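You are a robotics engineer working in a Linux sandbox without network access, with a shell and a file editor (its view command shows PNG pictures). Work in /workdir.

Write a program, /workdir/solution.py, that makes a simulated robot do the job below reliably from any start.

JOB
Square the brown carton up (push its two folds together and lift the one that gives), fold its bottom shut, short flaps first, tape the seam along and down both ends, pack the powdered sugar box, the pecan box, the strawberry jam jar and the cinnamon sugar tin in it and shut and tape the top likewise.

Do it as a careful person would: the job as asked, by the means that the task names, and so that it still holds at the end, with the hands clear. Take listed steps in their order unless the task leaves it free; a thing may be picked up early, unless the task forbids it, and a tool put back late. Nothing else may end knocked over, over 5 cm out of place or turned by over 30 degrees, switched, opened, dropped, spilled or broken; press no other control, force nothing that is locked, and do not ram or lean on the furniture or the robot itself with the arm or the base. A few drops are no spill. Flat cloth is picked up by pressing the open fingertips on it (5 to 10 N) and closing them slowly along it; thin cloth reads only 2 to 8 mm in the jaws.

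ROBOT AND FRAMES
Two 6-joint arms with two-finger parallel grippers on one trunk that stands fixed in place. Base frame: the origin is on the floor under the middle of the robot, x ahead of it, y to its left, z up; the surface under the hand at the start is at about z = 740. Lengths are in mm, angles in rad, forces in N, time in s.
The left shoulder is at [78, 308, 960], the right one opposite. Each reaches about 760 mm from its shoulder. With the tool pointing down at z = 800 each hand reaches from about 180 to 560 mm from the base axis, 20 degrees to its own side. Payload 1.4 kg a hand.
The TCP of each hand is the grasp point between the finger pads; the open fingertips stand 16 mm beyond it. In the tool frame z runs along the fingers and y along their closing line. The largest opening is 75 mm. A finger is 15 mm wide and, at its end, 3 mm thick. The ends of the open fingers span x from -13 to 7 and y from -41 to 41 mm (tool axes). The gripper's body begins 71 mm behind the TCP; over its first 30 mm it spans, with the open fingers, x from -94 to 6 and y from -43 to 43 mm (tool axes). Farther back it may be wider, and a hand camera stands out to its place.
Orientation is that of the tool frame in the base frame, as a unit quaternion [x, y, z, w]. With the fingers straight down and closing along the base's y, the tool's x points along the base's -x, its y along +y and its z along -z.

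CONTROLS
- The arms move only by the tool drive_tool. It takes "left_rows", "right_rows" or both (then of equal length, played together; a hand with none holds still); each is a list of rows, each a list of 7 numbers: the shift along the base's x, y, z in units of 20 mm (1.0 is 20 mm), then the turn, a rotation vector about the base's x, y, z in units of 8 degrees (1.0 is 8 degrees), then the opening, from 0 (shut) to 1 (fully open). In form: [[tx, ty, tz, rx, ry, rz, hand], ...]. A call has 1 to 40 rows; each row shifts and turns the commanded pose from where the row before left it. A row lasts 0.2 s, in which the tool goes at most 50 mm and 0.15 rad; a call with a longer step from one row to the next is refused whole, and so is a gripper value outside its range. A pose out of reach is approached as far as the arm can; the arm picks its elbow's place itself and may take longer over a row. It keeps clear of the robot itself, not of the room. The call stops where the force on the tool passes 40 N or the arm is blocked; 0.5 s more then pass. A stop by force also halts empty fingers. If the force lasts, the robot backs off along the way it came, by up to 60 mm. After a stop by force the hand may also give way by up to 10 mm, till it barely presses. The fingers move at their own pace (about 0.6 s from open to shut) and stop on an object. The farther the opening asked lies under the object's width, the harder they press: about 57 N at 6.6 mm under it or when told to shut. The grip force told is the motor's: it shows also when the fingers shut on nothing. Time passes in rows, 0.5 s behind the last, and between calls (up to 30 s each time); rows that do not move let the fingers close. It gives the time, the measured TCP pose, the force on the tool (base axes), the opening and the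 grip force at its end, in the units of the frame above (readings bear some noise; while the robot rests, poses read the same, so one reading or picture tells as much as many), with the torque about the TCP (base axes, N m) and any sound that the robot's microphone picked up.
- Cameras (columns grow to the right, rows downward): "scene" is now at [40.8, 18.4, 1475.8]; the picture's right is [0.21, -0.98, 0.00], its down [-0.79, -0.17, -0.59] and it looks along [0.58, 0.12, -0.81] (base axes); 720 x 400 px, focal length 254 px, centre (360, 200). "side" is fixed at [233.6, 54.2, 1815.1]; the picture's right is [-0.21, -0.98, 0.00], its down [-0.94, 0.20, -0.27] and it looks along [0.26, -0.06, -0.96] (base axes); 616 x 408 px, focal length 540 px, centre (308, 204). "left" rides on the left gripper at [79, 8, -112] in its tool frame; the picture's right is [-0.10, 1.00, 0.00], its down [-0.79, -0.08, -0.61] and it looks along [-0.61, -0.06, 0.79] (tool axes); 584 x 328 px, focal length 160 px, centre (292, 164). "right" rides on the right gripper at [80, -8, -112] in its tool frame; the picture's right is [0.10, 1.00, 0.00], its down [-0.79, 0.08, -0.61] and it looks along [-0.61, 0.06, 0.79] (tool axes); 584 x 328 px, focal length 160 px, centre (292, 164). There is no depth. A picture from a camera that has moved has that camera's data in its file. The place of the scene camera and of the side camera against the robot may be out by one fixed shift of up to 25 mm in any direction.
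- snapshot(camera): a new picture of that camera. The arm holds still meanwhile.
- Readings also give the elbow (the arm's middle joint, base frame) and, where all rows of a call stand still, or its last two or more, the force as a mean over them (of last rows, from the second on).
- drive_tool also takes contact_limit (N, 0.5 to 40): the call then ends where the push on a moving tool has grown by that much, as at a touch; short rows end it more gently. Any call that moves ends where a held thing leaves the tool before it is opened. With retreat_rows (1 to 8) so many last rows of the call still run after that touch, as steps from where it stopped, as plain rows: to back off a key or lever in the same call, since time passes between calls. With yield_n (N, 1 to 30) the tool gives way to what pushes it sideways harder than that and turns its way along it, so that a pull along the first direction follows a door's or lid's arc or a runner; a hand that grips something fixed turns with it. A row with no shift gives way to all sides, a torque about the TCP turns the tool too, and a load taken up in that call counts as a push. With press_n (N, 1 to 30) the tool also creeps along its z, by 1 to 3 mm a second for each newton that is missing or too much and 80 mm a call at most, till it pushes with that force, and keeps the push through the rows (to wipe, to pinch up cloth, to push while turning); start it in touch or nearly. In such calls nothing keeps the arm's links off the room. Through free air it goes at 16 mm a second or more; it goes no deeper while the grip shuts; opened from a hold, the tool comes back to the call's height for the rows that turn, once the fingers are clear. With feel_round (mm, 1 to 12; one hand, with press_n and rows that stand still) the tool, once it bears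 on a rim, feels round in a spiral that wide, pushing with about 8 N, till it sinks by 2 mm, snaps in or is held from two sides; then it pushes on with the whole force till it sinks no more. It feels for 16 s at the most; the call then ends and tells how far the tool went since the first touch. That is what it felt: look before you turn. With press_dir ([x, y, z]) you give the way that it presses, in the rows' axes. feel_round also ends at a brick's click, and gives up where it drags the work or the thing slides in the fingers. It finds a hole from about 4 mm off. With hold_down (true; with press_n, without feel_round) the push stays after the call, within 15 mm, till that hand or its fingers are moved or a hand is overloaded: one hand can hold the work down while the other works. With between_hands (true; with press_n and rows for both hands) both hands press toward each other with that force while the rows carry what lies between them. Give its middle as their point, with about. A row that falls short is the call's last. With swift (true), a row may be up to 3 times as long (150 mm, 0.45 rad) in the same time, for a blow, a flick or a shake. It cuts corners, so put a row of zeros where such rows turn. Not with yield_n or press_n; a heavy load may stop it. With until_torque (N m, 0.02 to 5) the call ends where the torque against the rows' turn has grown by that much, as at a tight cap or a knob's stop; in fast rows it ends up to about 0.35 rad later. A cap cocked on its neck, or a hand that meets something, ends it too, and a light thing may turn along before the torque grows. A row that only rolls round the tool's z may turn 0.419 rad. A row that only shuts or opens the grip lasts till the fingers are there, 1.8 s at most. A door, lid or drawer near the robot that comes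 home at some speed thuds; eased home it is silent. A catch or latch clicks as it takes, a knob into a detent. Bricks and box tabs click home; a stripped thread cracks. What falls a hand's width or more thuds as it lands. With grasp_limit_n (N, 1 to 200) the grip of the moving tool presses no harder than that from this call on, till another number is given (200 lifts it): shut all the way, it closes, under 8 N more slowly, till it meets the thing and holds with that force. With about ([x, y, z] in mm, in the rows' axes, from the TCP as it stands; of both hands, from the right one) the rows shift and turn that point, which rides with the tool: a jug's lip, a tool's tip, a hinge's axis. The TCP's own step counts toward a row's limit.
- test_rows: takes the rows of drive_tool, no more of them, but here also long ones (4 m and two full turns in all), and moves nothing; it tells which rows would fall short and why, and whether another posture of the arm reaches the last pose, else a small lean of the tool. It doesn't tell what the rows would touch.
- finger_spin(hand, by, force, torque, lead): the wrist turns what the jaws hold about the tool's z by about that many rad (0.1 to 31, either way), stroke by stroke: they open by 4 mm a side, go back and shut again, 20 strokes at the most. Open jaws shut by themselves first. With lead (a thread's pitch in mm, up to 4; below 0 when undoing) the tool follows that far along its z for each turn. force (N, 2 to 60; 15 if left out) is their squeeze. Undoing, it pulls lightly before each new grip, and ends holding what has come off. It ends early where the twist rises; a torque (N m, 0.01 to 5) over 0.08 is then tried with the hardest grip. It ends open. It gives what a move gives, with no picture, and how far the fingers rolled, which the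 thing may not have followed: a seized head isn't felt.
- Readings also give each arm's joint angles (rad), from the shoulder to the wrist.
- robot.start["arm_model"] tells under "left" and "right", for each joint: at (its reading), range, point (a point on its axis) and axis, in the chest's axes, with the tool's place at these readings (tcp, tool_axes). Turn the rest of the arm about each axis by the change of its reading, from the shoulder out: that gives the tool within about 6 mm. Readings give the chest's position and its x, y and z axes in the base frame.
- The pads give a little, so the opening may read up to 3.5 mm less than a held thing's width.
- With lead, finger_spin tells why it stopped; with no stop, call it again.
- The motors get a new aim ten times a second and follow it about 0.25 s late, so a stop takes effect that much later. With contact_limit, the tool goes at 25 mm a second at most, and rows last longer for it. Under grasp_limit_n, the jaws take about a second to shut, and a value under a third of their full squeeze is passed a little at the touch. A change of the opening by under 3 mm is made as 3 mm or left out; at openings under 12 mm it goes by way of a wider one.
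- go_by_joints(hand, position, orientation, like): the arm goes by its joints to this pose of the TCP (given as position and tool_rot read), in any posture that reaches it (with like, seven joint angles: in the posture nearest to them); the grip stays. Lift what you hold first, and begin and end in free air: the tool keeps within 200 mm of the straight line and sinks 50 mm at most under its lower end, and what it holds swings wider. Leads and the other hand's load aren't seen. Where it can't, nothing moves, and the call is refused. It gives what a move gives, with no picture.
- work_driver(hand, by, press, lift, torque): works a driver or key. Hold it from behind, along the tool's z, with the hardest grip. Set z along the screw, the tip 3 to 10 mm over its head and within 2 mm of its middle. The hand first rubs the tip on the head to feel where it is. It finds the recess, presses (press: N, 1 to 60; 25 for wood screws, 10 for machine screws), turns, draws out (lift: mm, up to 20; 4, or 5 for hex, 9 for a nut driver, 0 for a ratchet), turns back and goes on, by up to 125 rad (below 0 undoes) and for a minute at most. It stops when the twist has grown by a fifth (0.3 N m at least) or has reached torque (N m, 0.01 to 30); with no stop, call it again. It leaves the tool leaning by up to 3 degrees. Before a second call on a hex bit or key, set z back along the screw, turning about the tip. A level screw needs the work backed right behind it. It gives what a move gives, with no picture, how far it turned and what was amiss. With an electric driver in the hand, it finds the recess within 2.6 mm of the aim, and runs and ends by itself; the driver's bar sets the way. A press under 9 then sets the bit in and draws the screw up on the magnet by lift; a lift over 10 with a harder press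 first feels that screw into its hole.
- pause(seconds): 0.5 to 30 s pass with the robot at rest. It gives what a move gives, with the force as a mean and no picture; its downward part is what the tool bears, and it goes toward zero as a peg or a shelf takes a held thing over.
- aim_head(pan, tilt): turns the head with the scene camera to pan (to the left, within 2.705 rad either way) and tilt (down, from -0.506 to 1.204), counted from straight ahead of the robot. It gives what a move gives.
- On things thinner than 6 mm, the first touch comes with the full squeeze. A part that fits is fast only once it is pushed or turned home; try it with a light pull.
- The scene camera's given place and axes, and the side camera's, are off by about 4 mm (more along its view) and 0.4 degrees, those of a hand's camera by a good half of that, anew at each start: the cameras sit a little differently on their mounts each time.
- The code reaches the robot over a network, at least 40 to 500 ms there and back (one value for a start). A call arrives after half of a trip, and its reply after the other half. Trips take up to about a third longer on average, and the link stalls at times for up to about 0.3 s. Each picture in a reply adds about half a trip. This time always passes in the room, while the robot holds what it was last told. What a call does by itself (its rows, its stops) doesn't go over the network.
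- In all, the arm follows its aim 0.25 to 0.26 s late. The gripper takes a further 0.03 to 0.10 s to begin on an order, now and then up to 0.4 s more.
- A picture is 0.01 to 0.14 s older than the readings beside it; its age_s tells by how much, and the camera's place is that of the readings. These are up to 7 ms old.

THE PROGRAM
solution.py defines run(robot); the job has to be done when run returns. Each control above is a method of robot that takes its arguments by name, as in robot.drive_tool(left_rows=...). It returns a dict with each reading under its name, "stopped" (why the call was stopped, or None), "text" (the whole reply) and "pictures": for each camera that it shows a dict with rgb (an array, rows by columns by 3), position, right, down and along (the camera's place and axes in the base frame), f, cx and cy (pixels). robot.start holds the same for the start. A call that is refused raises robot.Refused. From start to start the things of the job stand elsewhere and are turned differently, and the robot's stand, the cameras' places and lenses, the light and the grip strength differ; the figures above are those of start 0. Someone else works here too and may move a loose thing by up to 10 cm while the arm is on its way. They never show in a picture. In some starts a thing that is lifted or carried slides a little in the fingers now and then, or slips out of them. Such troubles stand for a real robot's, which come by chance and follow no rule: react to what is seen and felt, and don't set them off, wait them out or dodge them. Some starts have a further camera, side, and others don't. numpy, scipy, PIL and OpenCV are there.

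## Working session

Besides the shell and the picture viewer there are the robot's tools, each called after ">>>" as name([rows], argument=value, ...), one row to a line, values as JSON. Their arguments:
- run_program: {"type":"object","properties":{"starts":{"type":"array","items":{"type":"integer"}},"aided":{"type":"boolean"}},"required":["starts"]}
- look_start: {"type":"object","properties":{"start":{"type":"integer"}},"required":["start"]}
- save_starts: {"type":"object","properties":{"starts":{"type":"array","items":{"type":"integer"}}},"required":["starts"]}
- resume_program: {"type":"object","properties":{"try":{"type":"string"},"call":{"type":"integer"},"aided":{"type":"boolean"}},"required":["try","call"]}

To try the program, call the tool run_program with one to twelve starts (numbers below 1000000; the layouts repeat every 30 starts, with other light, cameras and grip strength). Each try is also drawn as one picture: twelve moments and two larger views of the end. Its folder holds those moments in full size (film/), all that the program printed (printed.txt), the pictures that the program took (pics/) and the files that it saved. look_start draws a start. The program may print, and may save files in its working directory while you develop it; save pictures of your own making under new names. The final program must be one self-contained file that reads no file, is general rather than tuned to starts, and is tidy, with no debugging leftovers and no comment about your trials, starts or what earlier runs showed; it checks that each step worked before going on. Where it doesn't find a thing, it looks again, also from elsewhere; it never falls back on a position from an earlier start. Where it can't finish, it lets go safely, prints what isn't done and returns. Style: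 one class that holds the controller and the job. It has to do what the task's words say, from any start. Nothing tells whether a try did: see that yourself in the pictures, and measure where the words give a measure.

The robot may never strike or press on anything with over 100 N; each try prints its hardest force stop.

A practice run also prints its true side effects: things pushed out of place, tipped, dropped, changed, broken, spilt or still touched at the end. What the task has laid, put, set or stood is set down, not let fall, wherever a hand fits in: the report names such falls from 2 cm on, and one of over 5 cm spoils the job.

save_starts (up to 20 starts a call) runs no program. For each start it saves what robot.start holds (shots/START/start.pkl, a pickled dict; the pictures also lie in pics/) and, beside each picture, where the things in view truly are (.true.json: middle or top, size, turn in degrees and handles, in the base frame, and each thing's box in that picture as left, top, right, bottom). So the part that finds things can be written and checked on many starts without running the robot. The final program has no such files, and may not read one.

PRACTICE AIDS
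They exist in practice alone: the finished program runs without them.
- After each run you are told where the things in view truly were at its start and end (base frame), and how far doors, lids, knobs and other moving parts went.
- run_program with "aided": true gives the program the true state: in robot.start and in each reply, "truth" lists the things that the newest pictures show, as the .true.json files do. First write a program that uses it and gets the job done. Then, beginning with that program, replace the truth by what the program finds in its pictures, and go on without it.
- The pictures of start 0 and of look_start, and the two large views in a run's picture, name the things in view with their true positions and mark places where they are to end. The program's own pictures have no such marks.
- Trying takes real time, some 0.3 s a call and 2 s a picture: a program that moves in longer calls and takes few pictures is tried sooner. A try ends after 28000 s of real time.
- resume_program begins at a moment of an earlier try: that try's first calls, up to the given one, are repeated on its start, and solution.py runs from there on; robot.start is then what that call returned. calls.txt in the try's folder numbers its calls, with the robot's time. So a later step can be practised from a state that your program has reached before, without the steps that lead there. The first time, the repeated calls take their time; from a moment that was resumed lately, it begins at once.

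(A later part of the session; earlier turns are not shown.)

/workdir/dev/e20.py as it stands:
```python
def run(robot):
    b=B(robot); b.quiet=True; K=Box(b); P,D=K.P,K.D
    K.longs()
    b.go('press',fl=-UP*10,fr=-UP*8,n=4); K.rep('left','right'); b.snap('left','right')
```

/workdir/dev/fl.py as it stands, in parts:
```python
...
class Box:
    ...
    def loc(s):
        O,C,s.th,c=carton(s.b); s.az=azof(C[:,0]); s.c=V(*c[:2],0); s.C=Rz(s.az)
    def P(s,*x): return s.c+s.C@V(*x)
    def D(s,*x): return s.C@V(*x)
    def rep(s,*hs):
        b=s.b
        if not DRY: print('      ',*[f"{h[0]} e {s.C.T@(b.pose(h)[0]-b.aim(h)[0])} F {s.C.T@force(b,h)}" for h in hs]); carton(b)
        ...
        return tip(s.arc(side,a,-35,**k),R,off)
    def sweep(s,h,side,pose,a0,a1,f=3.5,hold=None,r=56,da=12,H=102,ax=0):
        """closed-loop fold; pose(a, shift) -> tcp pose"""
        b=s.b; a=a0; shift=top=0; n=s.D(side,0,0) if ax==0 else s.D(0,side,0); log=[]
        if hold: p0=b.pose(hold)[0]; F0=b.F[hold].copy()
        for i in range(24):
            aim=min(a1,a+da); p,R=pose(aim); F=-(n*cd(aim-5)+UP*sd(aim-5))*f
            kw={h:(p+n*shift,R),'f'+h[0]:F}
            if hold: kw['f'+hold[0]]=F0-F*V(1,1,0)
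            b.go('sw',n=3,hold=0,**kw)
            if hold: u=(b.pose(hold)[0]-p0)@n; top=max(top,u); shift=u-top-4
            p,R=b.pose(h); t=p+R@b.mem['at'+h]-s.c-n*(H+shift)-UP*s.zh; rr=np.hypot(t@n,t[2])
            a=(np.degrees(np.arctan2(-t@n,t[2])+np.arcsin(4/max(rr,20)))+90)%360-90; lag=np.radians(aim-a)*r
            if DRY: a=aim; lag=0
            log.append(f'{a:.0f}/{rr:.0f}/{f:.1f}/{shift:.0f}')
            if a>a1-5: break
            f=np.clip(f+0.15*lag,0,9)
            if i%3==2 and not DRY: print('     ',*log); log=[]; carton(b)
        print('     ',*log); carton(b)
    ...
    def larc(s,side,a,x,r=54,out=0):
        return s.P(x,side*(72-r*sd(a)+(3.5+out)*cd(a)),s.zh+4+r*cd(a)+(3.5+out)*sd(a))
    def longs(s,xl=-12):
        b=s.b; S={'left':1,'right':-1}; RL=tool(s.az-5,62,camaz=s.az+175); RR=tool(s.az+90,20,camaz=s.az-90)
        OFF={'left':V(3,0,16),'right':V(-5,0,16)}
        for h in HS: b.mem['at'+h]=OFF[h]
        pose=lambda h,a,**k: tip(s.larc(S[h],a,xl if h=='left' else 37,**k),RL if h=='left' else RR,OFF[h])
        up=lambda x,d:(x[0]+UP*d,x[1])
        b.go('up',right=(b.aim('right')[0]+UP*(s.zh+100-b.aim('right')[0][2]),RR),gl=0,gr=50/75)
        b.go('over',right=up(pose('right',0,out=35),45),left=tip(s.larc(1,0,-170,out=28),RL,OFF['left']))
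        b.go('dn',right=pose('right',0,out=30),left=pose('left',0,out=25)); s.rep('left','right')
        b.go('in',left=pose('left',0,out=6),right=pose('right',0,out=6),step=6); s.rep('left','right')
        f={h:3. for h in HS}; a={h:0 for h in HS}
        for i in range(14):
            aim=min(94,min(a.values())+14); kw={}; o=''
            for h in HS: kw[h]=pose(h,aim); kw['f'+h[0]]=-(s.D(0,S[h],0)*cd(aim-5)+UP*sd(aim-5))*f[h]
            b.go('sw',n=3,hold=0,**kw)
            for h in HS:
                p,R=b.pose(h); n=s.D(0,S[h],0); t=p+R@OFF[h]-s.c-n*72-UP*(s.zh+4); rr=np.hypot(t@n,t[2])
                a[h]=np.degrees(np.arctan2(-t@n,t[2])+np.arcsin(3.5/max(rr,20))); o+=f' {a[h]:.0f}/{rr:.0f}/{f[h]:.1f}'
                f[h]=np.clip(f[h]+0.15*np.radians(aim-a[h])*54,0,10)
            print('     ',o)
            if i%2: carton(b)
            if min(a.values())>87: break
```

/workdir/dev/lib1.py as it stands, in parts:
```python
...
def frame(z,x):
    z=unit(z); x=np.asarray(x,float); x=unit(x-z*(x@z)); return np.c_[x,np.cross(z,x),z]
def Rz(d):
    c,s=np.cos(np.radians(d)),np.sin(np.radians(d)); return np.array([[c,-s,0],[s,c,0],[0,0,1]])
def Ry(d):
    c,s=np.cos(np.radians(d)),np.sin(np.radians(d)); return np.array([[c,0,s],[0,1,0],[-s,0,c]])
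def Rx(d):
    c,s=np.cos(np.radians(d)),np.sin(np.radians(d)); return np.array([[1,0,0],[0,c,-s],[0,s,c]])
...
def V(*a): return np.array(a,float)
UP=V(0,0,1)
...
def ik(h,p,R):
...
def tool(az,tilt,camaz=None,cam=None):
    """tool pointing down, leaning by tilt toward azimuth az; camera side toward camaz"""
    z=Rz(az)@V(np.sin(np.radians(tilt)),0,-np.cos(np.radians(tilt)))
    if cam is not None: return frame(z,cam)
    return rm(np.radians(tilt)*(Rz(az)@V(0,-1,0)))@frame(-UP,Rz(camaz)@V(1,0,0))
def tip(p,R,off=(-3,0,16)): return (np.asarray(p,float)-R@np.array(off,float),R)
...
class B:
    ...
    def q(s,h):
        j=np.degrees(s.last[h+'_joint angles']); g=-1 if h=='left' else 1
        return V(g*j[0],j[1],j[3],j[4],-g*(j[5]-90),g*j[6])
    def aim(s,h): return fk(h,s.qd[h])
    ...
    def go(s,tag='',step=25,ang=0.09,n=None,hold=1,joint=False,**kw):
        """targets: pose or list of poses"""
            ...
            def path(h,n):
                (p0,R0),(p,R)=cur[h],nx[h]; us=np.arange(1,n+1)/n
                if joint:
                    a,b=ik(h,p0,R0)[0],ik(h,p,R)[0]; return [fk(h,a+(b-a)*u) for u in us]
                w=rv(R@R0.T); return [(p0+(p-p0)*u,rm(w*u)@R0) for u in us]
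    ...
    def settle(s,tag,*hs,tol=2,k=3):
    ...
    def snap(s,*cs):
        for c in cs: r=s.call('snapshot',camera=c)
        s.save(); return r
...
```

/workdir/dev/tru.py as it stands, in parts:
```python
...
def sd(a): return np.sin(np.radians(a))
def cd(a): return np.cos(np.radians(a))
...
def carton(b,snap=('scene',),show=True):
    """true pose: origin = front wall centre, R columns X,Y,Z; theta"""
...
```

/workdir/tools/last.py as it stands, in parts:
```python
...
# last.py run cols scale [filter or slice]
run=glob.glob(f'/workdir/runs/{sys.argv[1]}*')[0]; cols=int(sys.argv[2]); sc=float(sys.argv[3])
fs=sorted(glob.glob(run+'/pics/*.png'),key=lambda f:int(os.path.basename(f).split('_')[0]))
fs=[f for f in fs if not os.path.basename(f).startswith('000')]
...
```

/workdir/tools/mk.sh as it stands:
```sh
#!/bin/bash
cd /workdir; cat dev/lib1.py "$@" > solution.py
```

```bash
cd /workdir
python3 - <<'E'
s=open('dev/fl.py').read()
s=s.replace("H=102,ax=0):","H=102,ax=0,fmax=9):").replace("t=p+R@b.mem['at'+h]-s.c-n*(H+shift)-UP*s.zh","t=p+R@b.mem['at'+h]-s.c-n*(H+shift)-UP*(s.zh+4*ax)").replace("f=np.clip(f+0.15*lag,0,9)","f=np.clip(f+0.15*lag,0,fmax)")
i=s.index('    def longs(s,')
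s=s[:i]+'''    def front(s,xr=22):
        b=s.b; RL=tool(s.az,60,camaz=s.az+180); z=s.zh+61
        RR=lambda a: tool(s.az+90,np.interp(a,[0,90],[28,8]),camaz=s.az-90); OFF=b.mem['atright']=V(-7,0,16); b.mem['atleft']=V(0,0,0)
        pose=lambda a,**k: tip(s.larc(-1,a,xr,**k),RR(a),OFF)
        up=lambda x,d:(x[0]+UP*d,x[1])
        b.go('up',right=(b.aim('right')[0]+UP*(s.zh+102-b.aim('right')[0][2]),RR(20)),gl=0.8,gr=50/75)
        b.go('over',right=up(pose(0,out=35),45),left=(s.P(-135,72,z+20),RL))
        b.go('dn',right=pose(0,out=25),left=(s.P(-60,72,z),RL),step=15); b.go('grip',gl=0,n=4); s.rep('left','right')
        b.go('in',right=pose(0,out=3),step=8)
        s.sweep('right',-1,pose,0,92,f=2.5,hold='left',r=54,H=72,ax=1,fmax=14)
        b.go('pin',right=pose(92,r=46),fr=-UP*14,fl=(0,0,0),n=4); s.rep('left','right')
    def back(s,xl=-60):
        b=s.b; RL=lambda a: tool(s.az-5,np.interp(a,[0,80],[58,44]),camaz=s.az+175); OFF=b.mem['atleft']=V(3,0,16)
        pose=lambda a,**k: tip(s.larc(1,a,xl,r=57,**k),RL(a),OFF)
        b.go('open',gl=0.5,n=3); p,R=b.aim('left'); b.go('out',left=(p+s.D(-60,0,25),R)); s.loc()
        b.go('side',left=tip(s.larc(1,0,-130,out=28),RL(0),OFF),gl=0); b.go('along',left=pose(0,out=25)); b.go('in',left=pose(0,out=5),step=8)
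        s.sweep('left',1,pose,0,92,f=2.5,r=57,H=72,ax=1,fmax=11); s.rep('left','right')
'''
open('dev/fl.py','w').write(s)
open('dev/e20.py','w').write('''def run(robot):
    b=B(robot); b.quiet=True; K=Box(b); P,D=K.P,K.D
    K.front(); K.back(); b.snap('left','right')
''')
E
python3 tools/dry.py fl.py+e20.py 049_start0 202 444.5 -222.8 -58 918 nolong| grep -v '^   '; tools/mk.sh dev/tru.py dev/fl.py dev/e20.py
```

```text
up     r: ik 16 box 69 ; l: ik 32 box 162 ; 
over   l: ik 37 box 86 ; r: ik 24 box 100 ; 
dn     l: ik 55 box 59 ; r: ik 26 box 80 ; 
grip   l: ik 55 box 52 ; 
in     r: ik 35 box 70 ; 
sw     r: ik 33 box 66 ; l: ik 55 box 52 ; 
sw     r: ik 31 box 63 ; l: ik 55 box 52 ; 
sw     r: ik 29 box 60 ; l: ik 55 box 52 ; 
sw     r: ik 27 box 57 ; l: ik 55 box 52 ; 
sw     r: ik 25 box 53 ; l: ik 55 box 52 ; hh 35 finger/rail
sw     r: ik 24 box 50 ; l: ik 55 box 52 ; hh 28 finger/rail
sw     r: ik 22 box 46 ; l: ik 55 box 52 ; hh 22 finger/rail
sw     r: ik 22 box 44 ; l: ik 55 box 52 ; hh 19 finger/rail
pin    r: ik 23 box 33 ; l: ik 55 box 52 ; hh 20 finger/rail
open   l: ik 55 box 55 ; hh 19 finger/rail
out    l: ik 61 box 63 ; hh 36 tip/rail
side   l: ik 65 box 79 ; 
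along  l: ik 49 box 66 ; 
in     l: ik 50 box 63 ; hh 36 tip/rail
sw     l: ik 50 box 63 ; hh 27 tip/rail
sw     l: ik 48 box 61 ; hh 25 finger/rail
sw     l: ik 46 box 59 ; hh 23 finger/rail
sw     l: ik 44 box 57 ; hh 22 finger/rail
sw     l: ik 42 box 50 ; hh 21 finger/rail
sw     l: ik 40 box 41 ; hh 18 finger/rail
sw     l: ik 39 box 32 ; hh 16 finger/rail
sw     l: ik 40 box 27 ; hh 16 finger/rail
```

>>> resume_program(try="runs/049_start0", call=202, aided=true)

```text
start 0: the program ran to its end; ended at 378 s after 51 calls; force stops 0; side effects: brunch carton is still touched; brunch carton front bottom is still touched; brunch carton back is still touched; brunch carton back bottom is still touched; picture: runs/059_start0/film.png
truly, at the start (base frame, mm): brown carton middle [454.0, -240.0, 742.0], turned -102.0 degrees; powdered sugar box middle [575.0, 171.0, 762.0], turned -152.0 degrees; brown carton inside top [405.0, -230.0, 813.0], turned -102.0 degrees; pecan box middle [491.0, 125.0, 760.0], turned -152.0 degrees; strawberry jam jar middle [622.0, 85.0, 766.0], turned -152.0 degrees; cinnamon sugar tin middle [538.0, 39.0, 764.0], turned -152.0 degrees; brown carton front bottom flap middle [364.0, -221.0, 742.0], turned to 0.0 degrees (shut 90.0, open 0.0); brown carton left bottom flap middle [374.0, -193.0, 748.0], turned to 0.0 degrees (shut 90.0, open 0.0); brown carton back bottom flap middle [335.0, -358.0, 751.0], turned to 0.0 degrees (shut 90.0, open 0.0); brown carton left wall middle [460.0, -211.0, 748.0], turned to 2.0 degrees (shut 90.0, open 0.0); brown carton back wall middle [424.0, -377.0, 751.0], turned to 178.0 degrees (shut 90.0, open 0.0); brown carton left top flap middle [545.0, -229.0, 748.0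], turned to 0.0 degrees (shut 90.0, open 0.0); brown carton front top flap middle [543.0, -260.0, 742.0], turned to 0.0 degrees (shut 90.0, open 0.0); yellow napkin middle [486.0, 499.0, 764.0], its own corners [[453.0, 529.0, 741.0], [474.0, 381.0, 745.0], [515.0, 525.0, 799.0], [494.0, 623.0, 729.0]], 22% lying open; brown carton back top flap middle [514.0, -396.0, 751.0], turned to 0.0 degrees (shut 90.0, open 0.0); red tape gun middle [509.0, -581.0, 769.0], turned 13.0 degrees
truly, at the end (base frame, mm): brown carton middle [392.0, -256.0, 866.0], turned -55.0 degrees; powdered sugar box middle [575.0, 171.0, 762.0], turned -152.0 degrees; brown carton inside top [451.0, -216.0, 916.0], turned -55.0 degrees; pecan box middle [491.0, 125.0, 760.0], turned -152.0 degrees; strawberry jam jar middle [622.0, 85.0, 766.0], turned -152.0 degrees; cinnamon sugar tin middle [538.0, 39.0, 764.0], turned -152.0 degrees; brown carton front bottom flap middle [413.0, -242.0, 947.0], turned to 45.0 degrees (shut 90.0, open 0.0); brown carton left bottom flap middle [414.0, -161.0, 920.0], turned to 86.0 degrees (shut 90.0, open 0.0); brown carton back bottom flap middle [501.0, -181.0, 956.0], turned to 18.6 degrees (shut 90.0, open 0.0); brown carton right bottom flap middle [489.0, -270.0, 920.0], turned to 87.2 degrees (shut 90.0, open 0.0); brown carton left wall middle [394.0, -131.0, 866.0], turned to 90.1 degrees (shut 90.0, open 0.0); brown carton back wall middle [510.0, -174.0, 866.0], turned to 89.9 degrees (shut 90.0, open 0.0); brown carton right wall middle [509.0, -299.0, 866.0], turned to 90.1 degrees (shut 90.0, open 0.0); brown carton front top flap middle [396.0, -254.0, 775.0], turned to 6.5 degrees (shut 90.0, open 0.0); brown carton left top flap middle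 [394.0, -131.0, 779.0], turned to -0.0 degrees (shut 90.0, open 0.0); brown carton back top flap middle [513.0, -173.0, 775.0], turned to -3.9 degrees (shut 90.0, open 0.0)
truly, parts that move: brown carton front bottom flap turns from 90 (shut) to 0 (open) degrees: 0 at the start, -1.3 to 46.5 on the way, 45 at the end; brown carton left bottom flap turns from 90 (shut) to 0 (open) degrees: 0 at the start, 0 to 87.6 on the way, 86 at the end; brown carton back bottom flap turns from 90 (shut) to 0 (open) degrees: 0 at the start, 0 to 18.6 on the way, 18.6 at the end; brown carton left wall turns from 90 (shut) to 0 (open) degrees: 2 at the start, 2 to 91.3 on the way, 90.1 at the end; brown carton back wall turns from 90 (shut) to 0 (open) degrees: 178 at the start, 88.7 to 178 on the way, 89.9 at the end; brown carton left top flap turns from 90 (shut) to 0 (open) degrees: 0 at the start, 0 to 0 on the way, -0 at the end; brown carton front top flap turns from 90 (shut) to 0 (open) degrees: 0 at the start, -5 to 6.5 on the way, 6.5 at the end; brown carton back top flap turns from 90 (shut) to 0 (open) degrees: 0 at the start, -4 to 7.6 on the way, -3.9 at the end
   ~#203 th 87 c [ 444.5 -222.8  866.4] Xaz -58 up [   0. -100.   -0.] lB=86 rB=87 res0 
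       l e [-1.   1.1 -1.2] F [ 0.3 -0.2 -0.2] r e [ 0.1 -1.2 -1.9] F [-0.3 -0.1  0.7]
   ~#208 th 87 c [ 447.8 -217.   866.5] Xaz -61 up [  -0. -100.    0.] bB=2 lB=86 rB=87 res1 
      9/53/2.5/-4 18/53/2.9/-5 26/51/3.3/-6
   ~#213 th 88 c [ 451.2 -218.7  867.4] Xaz -59 up [  -0. -100.   -1.] bB=3 fB=18 lB=86 rB=87 bT=3 res0 
      31/47/3.9/-7 35/45/4.9/-7 39/42/6.0/-7
   ~#217 th 88 c [ 455.  -217.8  867.2] Xaz -58 up [  -0. -100.   -1.] bB=3 fB=26 lB=86 rB=87 bT=6 res1 
      45/38/7.1/-7 49/34/8.1/-7 54/30/9.1/-7
   ~#221 th 89 c [ 455.7 -217.5  866.5] Xaz -58 up [  -0. -100.   -0.] bB=3 fB=33 lB=87 rB=87 bT=7 res1 
      61/25/10.2/-7 70/18/10.9/-9 85/12/11.3/-17
   ~#225 th 89 c [ 463.5 -212.   866.1] Xaz -58 up [   0. -100.   -0.] bB=3 fB=41 lB=87 rB=87 bT=7 fT=-4 res0 
      116/8/10.8/-20
   ~#227 th 89 c [ 466.5 -210.3  866.1] Xaz -57 up [   0. -100.   -0.] bB=4 fB=46 lB=88 rB=87 bT=8 fT=-4 res1 
       l e [-2.2 14.9 -0. ] F [-0.4 -2.2  0.5] r e [ -0.8 -18.2  -2.9] F [ -0.5   1.2 -13.8]
   ~#229 th 89 c [ 466.4 -210.3  866.1] Xaz -57 up [  -0. -100.   -0.] bB=4 fB=42 lB=87 rB=87 bT=8 fT=-4 res1 
   ~#232 th 91 c [ 465.2 -206.5  866.4] Xaz -57 up [   0. -100.    0.] fB=42 lB=86 rB=87 fT=-5 res1 
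      12/56/2.5/0 17/55/2.5/0 24/56/3.6/0
   ~#239 th 90 c [ 463.5 -207.6  866.5] Xaz -56 up [   0. -100.    0.] bB=13 fB=42 lB=86 rB=87 fT=-4 res1 
      28/56/4.4/0 30/56/5.5/0 34/54/6.9/0
   ~#243 th 90 c [ 460.5 -210.4  866.4] Xaz -56 up [  -0. -100.    0.] bB=16 fB=43 lB=86 rB=87 bT=-2 res1 
      38/54/8.2/0 45/48/9.4/0 55/42/10.1/0
   ~#247 th 90 c [ 453.1 -214.1  866.4] Xaz -56 up [   0. -100.    0.] bB=17 fB=44 lB=86 rB=87 bT=-3 fT=5 res1 
      73/33/10.5/0 101/26/9.6/0
   ~#250 th 90 c [ 451.3 -215.2  866.1] Xaz -56 up [  -0. -100.    0.] bB=19 fB=45 lB=86 rB=87 bT=-4 fT=6 res1 
       l e [-13.5  29.7  -9.1] F [ 2.2 -5.8 -9.6] r e [ -1.8 -31.3  -3.3] F [ -1.2   2.3 -13.8]
   ~#251 th 90 c [ 451.3 -215.2  866.1] Xaz -56 up [  -0. -100.    0.] bB=19 fB=45 lB=86 rB=87 bT=-4 fT=6 res1
```

```bash
cd /workdir
python3 - <<'E'
s=open('dev/fl.py').read()
i=s.index('    def front(s,')
s=s[:i]+'''    def pinch(s,side,a,back=0,lift=0):
        Q=Rx(side*a); R=s.C@Q@tool(0,82,camaz=180)
        return s.P(-82-back,side*72,s.zh+4+lift)+s.C@Q@V(0,0,50),R
    def roll(s,side,D):
        b=s.b; b.mem['atleft']=V(0,0,0)
        b.go('pre',left=s.pinch(side,0,55),gl=0.5); b.go('in',left=s.pinch(side,0),step=12); b.go('grip',gl=0,n=4); s.rep('left')
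        b.go('load',fl=-UP*D,n=2,hold=0)
        for k in ((12,25,38),(51,64,77)):
            b.go('roll',left=[s.pinch(side,a) for a in k],ang=0.08); s.rep('left')
    def press(s,y,z,w):
        R=tool(s.az+60,6,camaz=s.az-22); s.b.mem['atright']=V(-3,0,16)
        return tip(s.P(62,y,s.zh+6+z),R)
    def unpinch(s,side):
        b=s.b
        b.go('open',left=s.pinch(side,75,0,3),gl=16/75,fl=(0,0,0),n=4); b.go('out',left=s.pinch(side,75,55,3),step=10)
    def longs(s):
        b=s.b
        b.go('up',right=(b.aim('right')[0]+UP*(s.zh+102-b.aim('right')[0][2]),tool(s.az+90,20,camaz=s.az-90)),gr=0)
        s.roll(1,4.5); s.loc()
        b.go('over',right=s.press(20,50,0)); b.go('on',right=s.press(20,14,0),step=10); b.go('pr',fr=-UP*5,n=2); s.rep('right')
        s.unpinch(1); b.go('pr',right=s.press(20,0,0),fr=-UP*11,n=4); s.rep('right'); s.loc()
        s.roll(-1,1.5)
        b.go('rise',right=s.press(18,26,0),fr=-UP*5,n=5); s.rep('right')
        b.go('spread',right=s.press(0,26,0),gr=40/75,n=6); b.go('on',right=s.press(0,14,0),fr=-UP*10,n=4); s.rep('right')
        s.unpinch(-1); b.go('pr',right=s.press(0,0,0),fr=-UP*18,n=4); s.rep('right'); s.loc()
    def keep(s,z):
        s.b.mem['atleft']=V(7,0,16); return tip(s.P(-50,0,s.zh+6+z),tool(s.az,42,camaz=s.az+180),V(7,0,16))
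    def handover(s):
        b=s.b
        b.go('over',left=(s.keep(40)[0]+s.D(-30,0,0),s.keep(0)[1]),gl=30/75); b.go('on',left=[s.keep(20),s.keep(0)],step=10)
        b.go('swap',fl=-UP*7,fr=-UP*11,n=3); b.go('swap',fl=-UP*13,fr=(0,0,0),n=3); s.rep('left','right')
        b.go('up',right=s.press(0,50,0),step=12); s.rep('left')
'''
open('dev/fl.py','w').write(s)
open('dev/e20.py','w').write('''def run(robot):
    b=B(robot); b.quiet=True; K=Box(b); P,D=K.P,K.D
    K.longs(); K.handover(); b.snap('left','right')
''')
E
python3 tools/dry.py fl.py+e20.py 049_start0 202 444.5 -222.8 -58 918 nolong| grep -v '^   '; tools/mk.sh dev/tru.py dev/fl.py dev/e20.py
```

```text
up     r: ik 15 box 71 ; 
pre    l: ik 33 box 61 ; 
in     l: ik 44 box 46 ; hh 39 rail/rail
grip   l: ik 48 box 42 ; hh 35 rail/rail
load   l: ik 48 box 42 ; hh 35 rail/rail
roll   l: ik 39 box 31 ; hh 22 finger/tip
roll   l: ik 20 box 1 finger/lw; hh 22 finger/tip
over   r: ik 8 box 78 ; 
on     r: ik 10 box 47 ; 
pr     r: ik 16 box 47 ; 
open   l: ik 20 box -1 finger/lw; 
out    l: ik 14 box 0 finger/lw; 
pr     r: ik 17 box 37 ; 
pre    l: ik 16 box 34 ; 
in     l: ik 41 box 46 ; hh 38 tip/rail
grip   l: ik 46 box 42 ; 
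load   l: ik 46 box 42 ; 
roll   l: ik 39 box 31 ; hh 31 tip/rail
roll   l: ik 22 box 1 finger/lw; hh 31 tip/rail
rise   r: ik 14 box 41 ; 
spread r: ik 14 box 53 ; 
on     r: ik 17 box 47 ; 
open   l: ik 22 box -1 finger/lw; 
out    l: ik 15 box 0 finger/lw; 
pr     r: ik 20 box 34 ; 
over   l: ik 23 box 28 ; hh 13 finger/rail
on     l: ik 28 box 40 ; hh -10 finger/rail
swap   l: ik 31 box 40 ; r: ik 22 box 35 ; hh -10 finger/rail
swap   l: ik 31 box 40 ; r: ik 22 box 35 ; hh -10 finger/rail
up     r: ik 10 box 43 ; hh -13 finger/rail
```

```bash
cd /workdir; sed -i 's/s.P(-82-back/s.P(-88-back/; s/(51,64,77)/(50,62,74)/; s/side,75,0,3/side,72,0,3/; s/side,75,55,3/side,72,50,3/; s/s.P(62,y/s.P(74,y/; s/s.P(-50,0,s.zh+6+z),tool(s.az,42/s.P(-58,0,s.zh+6+z),tool(s.az,45/; s/tool(s.az+60,6,camaz=s.az-22)/tool(s.az+60,8,camaz=s.az-25)/' dev/fl.py; python3 tools/dry.py fl.py+e20.py 049_start0 202 444.5 -222.8 -58 918 nolong| grep -v '^   ' | tail -12; tools/mk.sh dev/tru.py dev/fl.py dev/e20.py
```

```text
roll   l: ik 22 box 4 finger/lw; 
rise   r: ik 16 box 35 ; 
spread r: ik 17 box 54 ; 
on     r: ik 19 box 44 ; 
open   l: ik 23 box -0 finger/lw; 
out    l: ik 17 box 3 finger/lw; 
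pr     r: ik 22 box 30 ; 
over   l: ik 24 box 32 ; hh 33 finger/rail
on     l: ik 40 box 32 ; hh 4 finger/rail
swap   l: ik 42 box 32 ; r: ik 24 box 30 ; hh 5 finger/rail
swap   l: ik 42 box 32 ; r: ik 24 box 30 ; hh 5 finger/rail
up     r: ik 13 box 40 ; hh 5 finger/rail
```

>>> resume_program(try="runs/049_start0", call=202, aided=true)

```text
start 0: the program ran to its end; ended at 391 s after 49 calls; force stops 1, the hardest at 40 N; side effects: brunch carton back bottom is still touched; brunch carton front bottom is still touched; picture: runs/060_start0/film.png
truly, at the start (base frame, mm): brown carton middle [454.0, -240.0, 742.0], turned -102.0 degrees; powdered sugar box middle [575.0, 171.0, 762.0], turned -152.0 degrees; brown carton inside top [405.0, -230.0, 813.0], turned -102.0 degrees; pecan box middle [491.0, 125.0, 760.0], turned -152.0 degrees; strawberry jam jar middle [622.0, 85.0, 766.0], turned -152.0 degrees; cinnamon sugar tin middle [538.0, 39.0, 764.0], turned -152.0 degrees; brown carton front bottom flap middle [364.0, -221.0, 742.0], turned to 0.0 degrees (shut 90.0, open 0.0); brown carton left bottom flap middle [374.0, -193.0, 748.0], turned to 0.0 degrees (shut 90.0, open 0.0); brown carton back bottom flap middle [335.0, -358.0, 751.0], turned to 0.0 degrees (shut 90.0, open 0.0); brown carton left wall middle [460.0, -211.0, 748.0], turned to 2.0 degrees (shut 90.0, open 0.0); brown carton back wall middle [424.0, -377.0, 751.0], turned to 178.0 degrees (shut 90.0, open 0.0); brown carton left top flap middle [545.0, -229.0, 748.0], turned to 0.0 degrees (shut 90.0, open 0.0); brown carton front top flap middle [543.0, -260.0, 742.0], turned to 0.0 degrees (shut 90.0, open 0.0); yellow napkin middle [486.0, 499.0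, 764.0], its own corners [[453.0, 529.0, 741.0], [474.0, 381.0, 745.0], [515.0, 525.0, 799.0], [494.0, 623.0, 729.0]], 22% lying open; brown carton back top flap middle [514.0, -396.0, 751.0], turned to 0.0 degrees (shut 90.0, open 0.0); red tape gun middle [509.0, -581.0, 769.0], turned 13.0 degrees
truly, at the end (base frame, mm): brown carton middle [375.0, -258.0, 866.0], turned -64.0 degrees; powdered sugar box middle [575.0, 171.0, 762.0], turned -152.0 degrees; brown carton inside top [439.0, -227.0, 916.0], turned -64.0 degrees; pecan box middle [491.0, 125.0, 760.0], turned -152.0 degrees; strawberry jam jar middle [622.0, 85.0, 766.0], turned -152.0 degrees; cinnamon sugar tin middle [538.0, 39.0, 764.0], turned -152.0 degrees; brown carton left bottom flap middle [410.0, -169.0, 919.0], turned to 89.3 degrees (shut 90.0, open 0.0); brown carton front bottom flap middle [407.0, -243.0, 927.0], turned to 82.1 degrees (shut 90.0, open 0.0); brown carton right bottom flap middle [470.0, -287.0, 919.0], turned to 89.4 degrees (shut 90.0, open 0.0); brown carton back bottom flap middle [473.0, -213.0, 926.0], turned to 84.0 degrees (shut 90.0, open 0.0); brown carton left wall middle [395.0, -136.0, 866.0], turned to 88.8 degrees (shut 90.0, open 0.0); brown carton right wall middle [485.0, -319.0, 866.0], turned to 88.8 degrees (shut 90.0, open 0.0); brown carton back wall middle [505.0, -197.0, 866.0], turned to 91.2 degrees (shut 90.0, open 0.0); brown carton left top flap middle [395.0, -136.0, 779.0], turned to -0.0 degrees (shut 90.0, open 0.0); brown carton front top flap middle [377.0, -257.0, 775.0], turned to 4.1 degrees (shut 90.0, open 0.0); brown carton right top flap middle [485.0, -319.0, 779.0], turned to 0.1 degrees (shut 90.0, open 0.0)
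truly, parts that move: brown carton front bottom flap turns from 90 (shut) to 0 (open) degrees: 0 at the start, -2.8 to 89.8 on the way, 82.1 at the end; brown carton left bottom flap turns from 90 (shut) to 0 (open) degrees: 0 at the start, 0 to 91.7 on the way, 89.3 at the end; brown carton back bottom flap turns from 90 (shut) to 0 (open) degrees: 0 at the start, 0 to 90.5 on the way, 84 at the end; brown carton left wall turns from 90 (shut) to 0 (open) degrees: 2 at the start, 2 to 89.4 on the way, 88.8 at the end; brown carton back wall turns from 90 (shut) to 0 (open) degrees: 178 at the start, 90.6 to 178 on the way, 91.2 at the end; brown carton left top flap turns from 90 (shut) to 0 (open) degrees: 0 at the start, 0 to 0 on the way, -0 at the end; brown carton front top flap turns from 90 (shut) to 0 (open) degrees: 0 at the start, -1.1 to 8 on the way, 4.1 at the end; brown carton back top flap turns from 90 (shut) to 0 (open) degrees: 0 at the start, -1.7 to 2.3 on the way, 1.2 at the end
-0.7 -4.1]
   ~#213 th 87 c [ 447.5 -224.7  866.4] Xaz -60 up [  -0. -100.    0.] bB=76 lB=88 rB=89 res0 
   ~#214 th 87 c [ 447.5 -224.7  866.4] Xaz -60 up [   0. -100.   -0.] bB=76 lB=88 rB=89 res0 
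       r e [-1.9 -0.5 -1.8] F [ 0.1 -0.3 -4.5]
   ~#218 th 87 c [ 447.5 -224.5  866.4] Xaz -60 up [   0. -100.   -0.] bB=78 lB=88 rB=89 res0 
       r e [-1.8 -1.3 -1.9] F [  0.1   0.  -10.1]
   ~#222 th 87 c [ 447.5 -224.7  866.4] Xaz -60 up [   0. -100.   -0.] bB=90 lB=90 rB=90 res0 
   ~#223 th 87 c [ 447.5 -224.7  866.4] Xaz -60 up [   0. -100.   -0.] bB=90 lB=90 rB=90 res0 
       l e [-1.7 -2.2 -1.5] F [ 1.9  0.3 -0.5]
   ~#227 th 88 c [ 451.  -223.6  866.7] Xaz -61 up [  -0. -100.    0.] bB=90 fB=-3 lB=90 rB=90 bT=2 res1 
       l e [-0.6 -5.6  1.8] F [-3.5  1.1 -0.5]
   ~#230 th 88 c [ 451.5 -222.9  866.4] Xaz -61 up [   0. -100.   -0.] bB=90 fB=33 lB=90 rB=90 bT=2 res1 
       l e [ 0.  -6.   8.3] F [-0.7  1.  -2.2]
   ~#232 th 88 c [ 451.8 -222.7  866.4] Xaz -61 up [   0. -100.   -0.] bB=90 fB=70 lB=90 rB=90 bT=2 res0 
       r e [-1.   0.4 -6.8] F [-0.5 -0.8 -2.8]
   ~#234 th 88 c [ 449.1 -223.5  866.7] Xaz -62 up [   0. -100.    0.] bB=74 fB=70 lB=89 rB=89 res1 
       r e [-2.1 11.7 -7.6] F [-0.2 -2.3 -7.1]
   ~#237 th 89 c [ 441.4 -225.8  866.4] Xaz -64 up [   0. -100.    0.] bB=87 fB=72 lB=89 rB=90 fT=3 res1 
       r e [-2.7  4.9 -2.4] F [  0.3  -0.8 -16.6]
   ~#241 th 89 c [ 435.1 -229.1  866.1] Xaz -64 up [  -0. -100.    0.] bB=90 fB=76 lB=90 rB=90 bT=-2 fT=8 res1 
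   ~#242 th 89 c [ 435.1 -229.1  866.1] Xaz -64 up [  -0. -100.    0.] bB=90 fB=76 lB=90 rB=90 bT=-2 fT=8 res1 
#246 swap l t388 p [ 399.6 -179.4  946.9] e [ 0.   0.5 -0.5] dq [0. 0. 0. 0. 0. 0.] F [-1.  1.  3.] w 29.6 stopped in row 4 (left hand): the force on the tool passed its limit at 40 N (the readings are from after the stop); the commanded pose is now the measured one
#246 swap r t388 p [ 491.1 -287.4  944.7] e [-0.   0.4  0.1] dq [0. 0. 0. 0. 0. 0.] F [-0.4  0.7 -0.2] w 40.0 stopped in row 4 (left hand): the force on the tool passed its limit at 40 N (the readings are from after the stop); the commanded pose is now the measured one
       l e [-0.5  0.2 -0.5] F [ 0.7  0.1 -0.9] r e [-0.4  0.1  0.1] F [ 0.1  0.1 -0.8]
   ~#247 th 89 c [ 438.  -227.8  866.4] Xaz -64 up [   0. -100.   -0.] bB=90 fB=90 lB=90 rB=90 fT=6 res0 
       l e [-0.   0.   1.1] F [ 0.8  0.1 -1. ]
   ~#249 th 89 c [ 440.  -227.5  866.4] Xaz -64 up [   0. -100.   -0.] bB=87 fB=85 lB=89 rB=90 fT=4 res0
```

```bash
cd /workdir
head -12 runs/060_start0/printed.txt; ls runs/060_start0/pics | tail -12 | tr '\n' ' '; python3 - <<'E'
import cv2,numpy as np
r='runs/060_start0/pics/'
f=lambda n: cv2.resize(cv2.imread(r+n+'_scene.png')[70:270,240:460],None,fx=1.9,fy=1.9,interpolation=cv2.INTER_CUBIC)
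o=np.zeros((380+330,418*3,3),np.uint8); o[:380]=np.hstack([f('241'),f('247'),f('249')]); o[382:,:584]=cv2.imread(r+'250_left.png'); o[382:,600:1184]=cv2.imread(r+'251_right.png')
cv2.imwrite('view/a.png',o)
E
```

```text
   ~#203 th 87 c [ 444.5 -222.8  866.4] Xaz -58 up [   0. -100.   -0.] lB=86 rB=87 res0 
       l e [-1.3 -0.3 -1.8] F [ 1.   0.1 -0.1]
   ~#208 th 87 c [ 447.5 -219.   866.6] Xaz -60 up [  -0. -100.    0.] bB=3 lB=86 rB=87 res0 
       l e [-1.3  2.4 -2.5] F [ 0.  -0.3 -3.9]
   ~#211 th 87 c [ 447.3 -223.   866.7] Xaz -60 up [  -0. -100.    0.] bB=39 lB=86 rB=88 res1 
       l e [-1.7  4.8 -0.3] F [ 0.2 -0.7 -4.1]
   ~#213 th 87 c [ 447.5 -224.7  866.4] Xaz -60 up [  -0. -100.    0.] bB=76 lB=88 rB=89 res0 
   ~#214 th 87 c [ 447.5 -224.7  866.4] Xaz -60 up [   0. -100.   -0.] bB=76 lB=88 rB=89 res0 
       r e [-1.9 -0.5 -1.8] F [ 0.1 -0.3 -4.5]
   ~#218 th 87 c [ 447.5 -224.5  866.4] Xaz -60 up [   0. -100.   -0.] bB=78 lB=88 rB=89 res0 
       r e [-1.8 -1.3 -1.9] F [  0.1   0.  -10.1]
   ~#222 th 87 c [ 447.5 -224.7  866.4] Xaz -60 up [   0. -100.   -0.] bB=90 lB=90 rB=90 res0 
288_scene.json 288_scene.png 289_scene.json 289_scene.png 294_scene.json 294_scene.png 296_scene.json 296_scene.png 297_left.json 297_left.png 298_right.json 298_right.png [ WARN:0@0.011] global loadsave.cpp:275 findDecoder imread_('runs/060_start0/pics/241_scene.png'): can't open/read file: check file path/integrity
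Traceback (most recent call last):
  File "<stdin>", line 4, in <module>
  File "<stdin>", line 3, in <lambda>
TypeError: 'NoneType' object is not subscriptable
```

View /workdir/view/a.png

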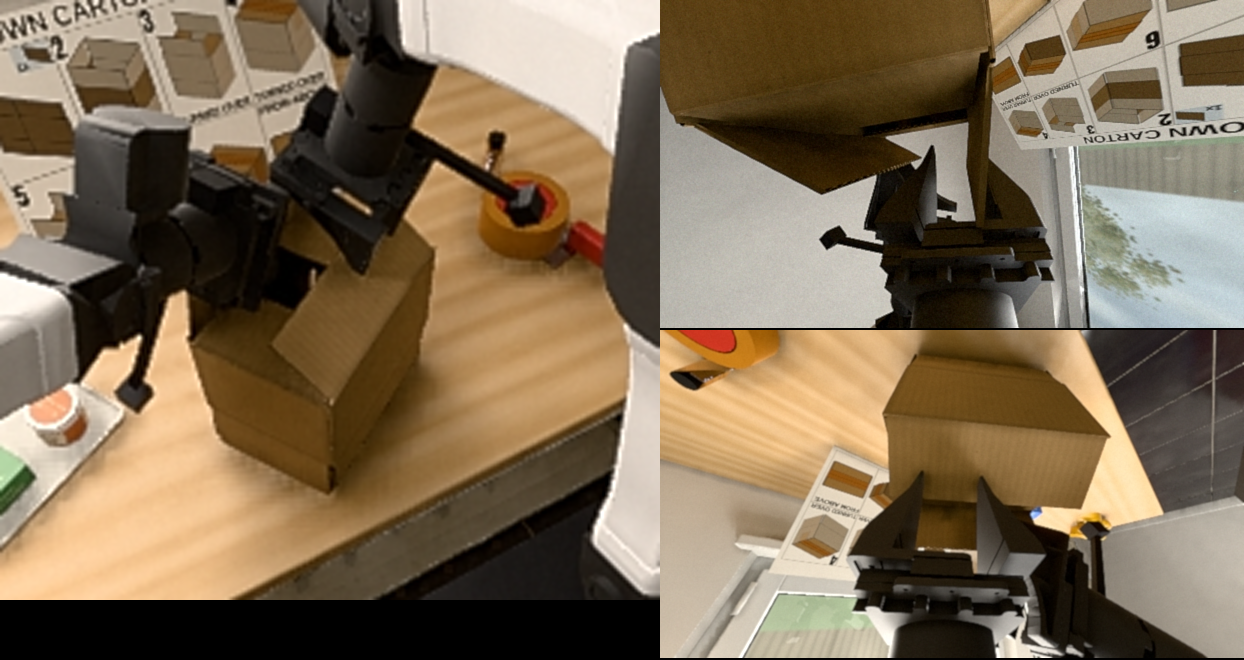

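```bash
cd /workdir; tail -4 runs/060_start0/calls.txt | cut -c1-100; cat > tools/v.py <<'E'
"""v.py run n_scene [hand pics from the end]: last scene crops over the last hand pictures"""
import cv2,numpy as np,glob,sys,os
run=glob.glob(f'/workdir/runs/{sys.argv[1]}*')[0]
fs=sorted(glob.glob(run+'/pics/*.png'),key=lambda f:int(os.path.basename(f).split('_')[0]))
sc=[f for f in fs if 'scene' in f]; hd=[f for f in fs if 'left' in f[-9:] or 'right' in f[-10:]]
S=[sc[int(i)] for i in sys.argv[2].split(',') if i]; H=[hd[int(i)] for i in sys.argv[3].split(',') if i] if len(sys.argv)>3 else []
x0,y0,x1,y1=map(int,sys.argv[4].split(',')) if len(sys.argv)>4 else (250,70,470,270)
rows=[]
def lab(i,f): cv2.putText(i,os.path.basename(f)[:-4],(4,14),0,.5,(0,255,255),1); return i
A=[lab(cv2.resize(cv2.imread(f)[y0:y1,x0:x1],(390,int(390*(y1-y0)/(x1-x0))),interpolation=cv2.INTER_CUBIC),f) for f in S]; Bq=[lab(cv2.imread(f),f) for f in H]
for L,k in((A,3),(Bq,2)):
    for i in range(0,len(L),k):
        r=np.hstack(L[i:i+k]); rows.append(np.pad(r,((0,2),(0,1170-r.shape[1]),(0,0))))
cv2.imwrite('/workdir/view/a.png',np.vstack(rows))
E
python3 tools/v.py 060 -4,-2,-1 -2,-1
```

```text
248 390.1 s drive_tool
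249 390.2 s snapshot
250 390.4 s snapshot
251 390.6 s snapshot
```

View /workdir/view/a.png

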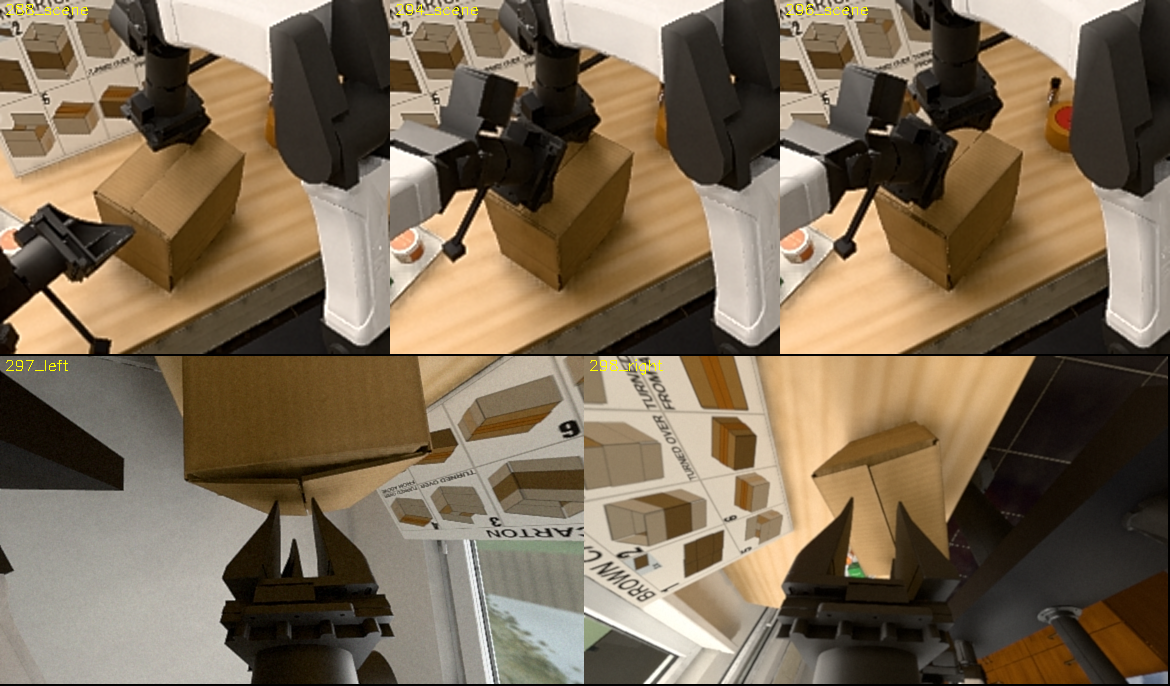

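```bash
cd /workdir; cat > dev/an3.py <<'E'
import sys,json,glob; sys.path.insert(0,'/workdir/dev')
from lib1 import *
G=[]
for st in range(30):
    for f in glob.glob(f'shots/{st}/pics/*.true.json'):
        T=json.load(open(f)); T=T if isinstance(T,list) else T.get('things',T)
        g=[t for t in T if 'gun' in t['name']]
        if g: G.append((st,*g[0]['centre'][:2],g[0]['yaw'])); break
print(len(G)); G=np.array(G); print(G.round().astype(int).tolist())
for lean in (-30,-20,-10,0,10,20,30):
  o=[]
  for side in (-20,-10,0,10,20):
    m=[]
    for st,x,y,yaw in G:
        C=Rz(yaw); R=C@Rx(side)@Ry(-lean)@frame(-UP,V(1,0,0)); p=V(x,y,740)+C@V(-70,-17,29)
        m.append(ik('right',p,R)[1])
    o.append(f'{min(m):.0f}/{np.median(m):.0f}')
  print('lean',lean,o)
E
python3 dev/an3.py
```

```text
6
[[0, 509, -581, 13], [11, 495, -545, 5], [12, 469, -568, -9], [25, 420, -601, 19], [26, 529, -567, 6], [28, 470, -617, 7]]
lean -30 ['-52/-33', '-45/-28', '-38/-28', '-60/-37', '-84/-57']
lean -20 ['-46/-26', '-40/-22', '-34/-18', '-30/-24', '-61/-36']
lean -10 ['-40/-19', '-36/-17', '-31/-14', '-26/-11', '-39/-24']
lean 0 ['-35/-14', '-32/-13', '-29/-11', '-25/-8', '-21/-10']
lean 10 ['-30/-10', '-29/-10', '-27/-9', '-24/-7', '-21/-4']
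lean 20 ['-26/-7', '-26/-7', '-26/-7', '-24/-6', '-22/-4']
lean 30 ['-23/-5', '-25/-6', '-25/-6', '-26/-6', '-25/-5']
```

```bash
cd /workdir; cat > dev/gun.py <<'E'
ROLLER=V(143,-52,29)
class Gun:
    def __init__(s,b,lean=0,hx=-70):
        s.b=b; s.Rg=Ry(-lean)@frame(-UP,V(1,0,0)); s.pg=V(hx,-17,29)
    def tl(s,x): return s.Rg.T@(V(*x)-s.pg)
    def fetch(s,O,yaw):
        b=s.b; O=V(O[0],O[1],740); p=O+Rz(yaw)@s.pg
        while ik('right',p,Rz(yaw)@s.Rg)[0][5]>114 or ik('right',p,Rz(yaw)@s.Rg)[0][5]<-114: yaw-=1
        R=Rz(yaw)@s.Rg; b.mem['gunpose']=(p,R); print('   gun yaw',yaw,ik('right',p,R))
        b.go('up',right=(p+V(-20,20,170),R),joint=True,gr=1,fr=(0,0,0)); b.go('dn',right=[(p+UP*60,R),(p,R)],step=15); b.settle('s','right')
        b.go('grip',gr=0,n=4); b.mem['Wright']=(5.0,s.tl((20,-5,25))); b.mem['atright']=s.tl(ROLLER)
        b.go('lift',right=(p+V(-10,10,150),R),step=12)
    def at(s,K,X,z,psi,y=0):
        gx=-UP*cd(psi)-K.D(1,0,0)*sd(psi); G=frame(-K.D(0,1,0),gx); R=G@s.Rg
        return K.P(X,y,z)-R@s.tl(ROLLER),R
E
cat > dev/an4.py <<'E'
import sys; sys.path.insert(0,'/workdir/dev')
exec(open('dev/lib1.py').read()+open('dev/tru.py').read()+open('dev/fl.py').read()+open('dev/gun.py').read())
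K=Box.__new__(Box)
for az,c in ((-64,(440,-227)),(-80,(440,-227))):
  K.c=V(*c,0); K.C=Rz(az)
  for top in (924,855):
    for lean in (0,25):
      g=Gun(None,lean); print(az,top,lean)
      for X,z,psi in ((115,-55,30),(115,11,30),(50,11,0),(-50,11,-30),(-115,11,-55),(-115,-55,-55),(-115,-55,-35)):
        p,R=g.at(K,X,top+z,psi); q,m=ik('right',p,R)
        if top==924 or m<15: print('    ',X,z,psi,p.round(),q.round(),round(m))
E
python3 dev/an4.py
```

```text
-64 924 0
     115 -55 30 [ 550. -453. 1036.] [-35.  26. 107. -43.  61.  30.] 27
     115 11 30 [ 550. -453. 1102.] [-35.  20.  99. -29.  61.  30.] 27
     50 11 0 [ 477. -303. 1148.] [-16. -15. 124. -19.  42.   0.] 44
     -50 11 -30 [ 385. -114. 1137.] [ 39. -30. 137. -17. -13. -30.] 31
     -115 11 -55 [ 322.   15. 1086.] [ 71.  -6. 136. -40. -45. -55.] 32
     -115 -55 -55 [ 322.   15. 1020.] [ 71.   4. 145. -59. -45. -55.] 23
     -115 -55 -35 [ 349.  -40. 1064.] [ 59. -16. 147. -41. -33. -35.] 21
-64 924 25
     115 -55 30 [ 550. -453. 1036.] [-33.  37.  63.  43.  63. -17.] 25
     115 11 30 [ 550. -453. 1102.] [-33.  42.  38.  62.  63. -17.] 14
     50 11 0 [ 477. -303. 1148.] [-12.  -4.  92.  33.  34. -18.] 54
     -50 11 -30 [ 385. -114. 1137.] [ 44. -18. 110.  23. -29. -20.] 58
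     -115 11 -55 [ 322.   15. 1086.] [ 73.   5. 107.  12. -64. -27.] 24
     -115 -55 -55 [ 322.   15. 1020.] [ 73.   9. 118.  -3. -64. -27.] 24
     -115 -55 -35 [ 349.  -40. 1064.] [ 61.  -8. 119.   9. -46. -15.] 42
-64 855 0
     -115 -55 -55 [322.  15. 951.] [ 71.  21. 149. -80. -45. -55.] 8
     -115 -55 -35 [349. -40. 995.] [ 59.  -2. 156. -64. -33. -35.] 12
-64 855 25
-80 924 0
     115 -55 30 [ 484. -475. 1036.] [-41.  10. 129. -49.  51.  30.] 37
     115 11 30 [ 484. -475. 1102.] [-41.   3. 120. -33.  51.  30.] 37
     50 11 0 [ 455. -311. 1148.] [-10. -25. 130. -15.  20.   0.] 38
     -50 11 -30 [ 418. -103. 1137.] [ 45. -16. 129. -22. -35. -30.] 39
     -115 11 -55 [ 393.   38. 1086.] [ 65.  13. 116. -39. -55. -55.] 33
     -115 -55 -55 [ 393.   38. 1020.] [ 65.  21. 123. -54. -55. -55.] 33
     -115 -55 -35 [ 404.  -22. 1064.] [ 57.   3. 131. -43. -47. -35.] 37
-80 924 25
     115 -55 30 [ 484. -475. 1036.] [-40.  15.  97.  19.  56.  -3.] 32
     115 11 30 [ 484. -475. 1102.] [-40.  15.  82.  34.  56.  -3.] 32
     50 11 0 [ 455. -311. 1148.] [ -7. -13. 100.  29.  16.  -7.] 59
     -50 11 -30 [ 418. -103. 1137.] [ 46.  -3.  96.  28. -45.  -9.] 43
     -115 11 -55 [ 393.   38. 1086.] [ 65.  28.  74.  34. -70. -13.] 18
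     -115 -55 -55 [ 393.   38. 1020.] [ 65.  29.  87.  20. -70. -13.] 18
     -115 -55 -35 [ 404.  -22. 1064.] [ 57.  10.  98.  20. -56.  -4.] 32
-80 855 0
-80 855 25
```

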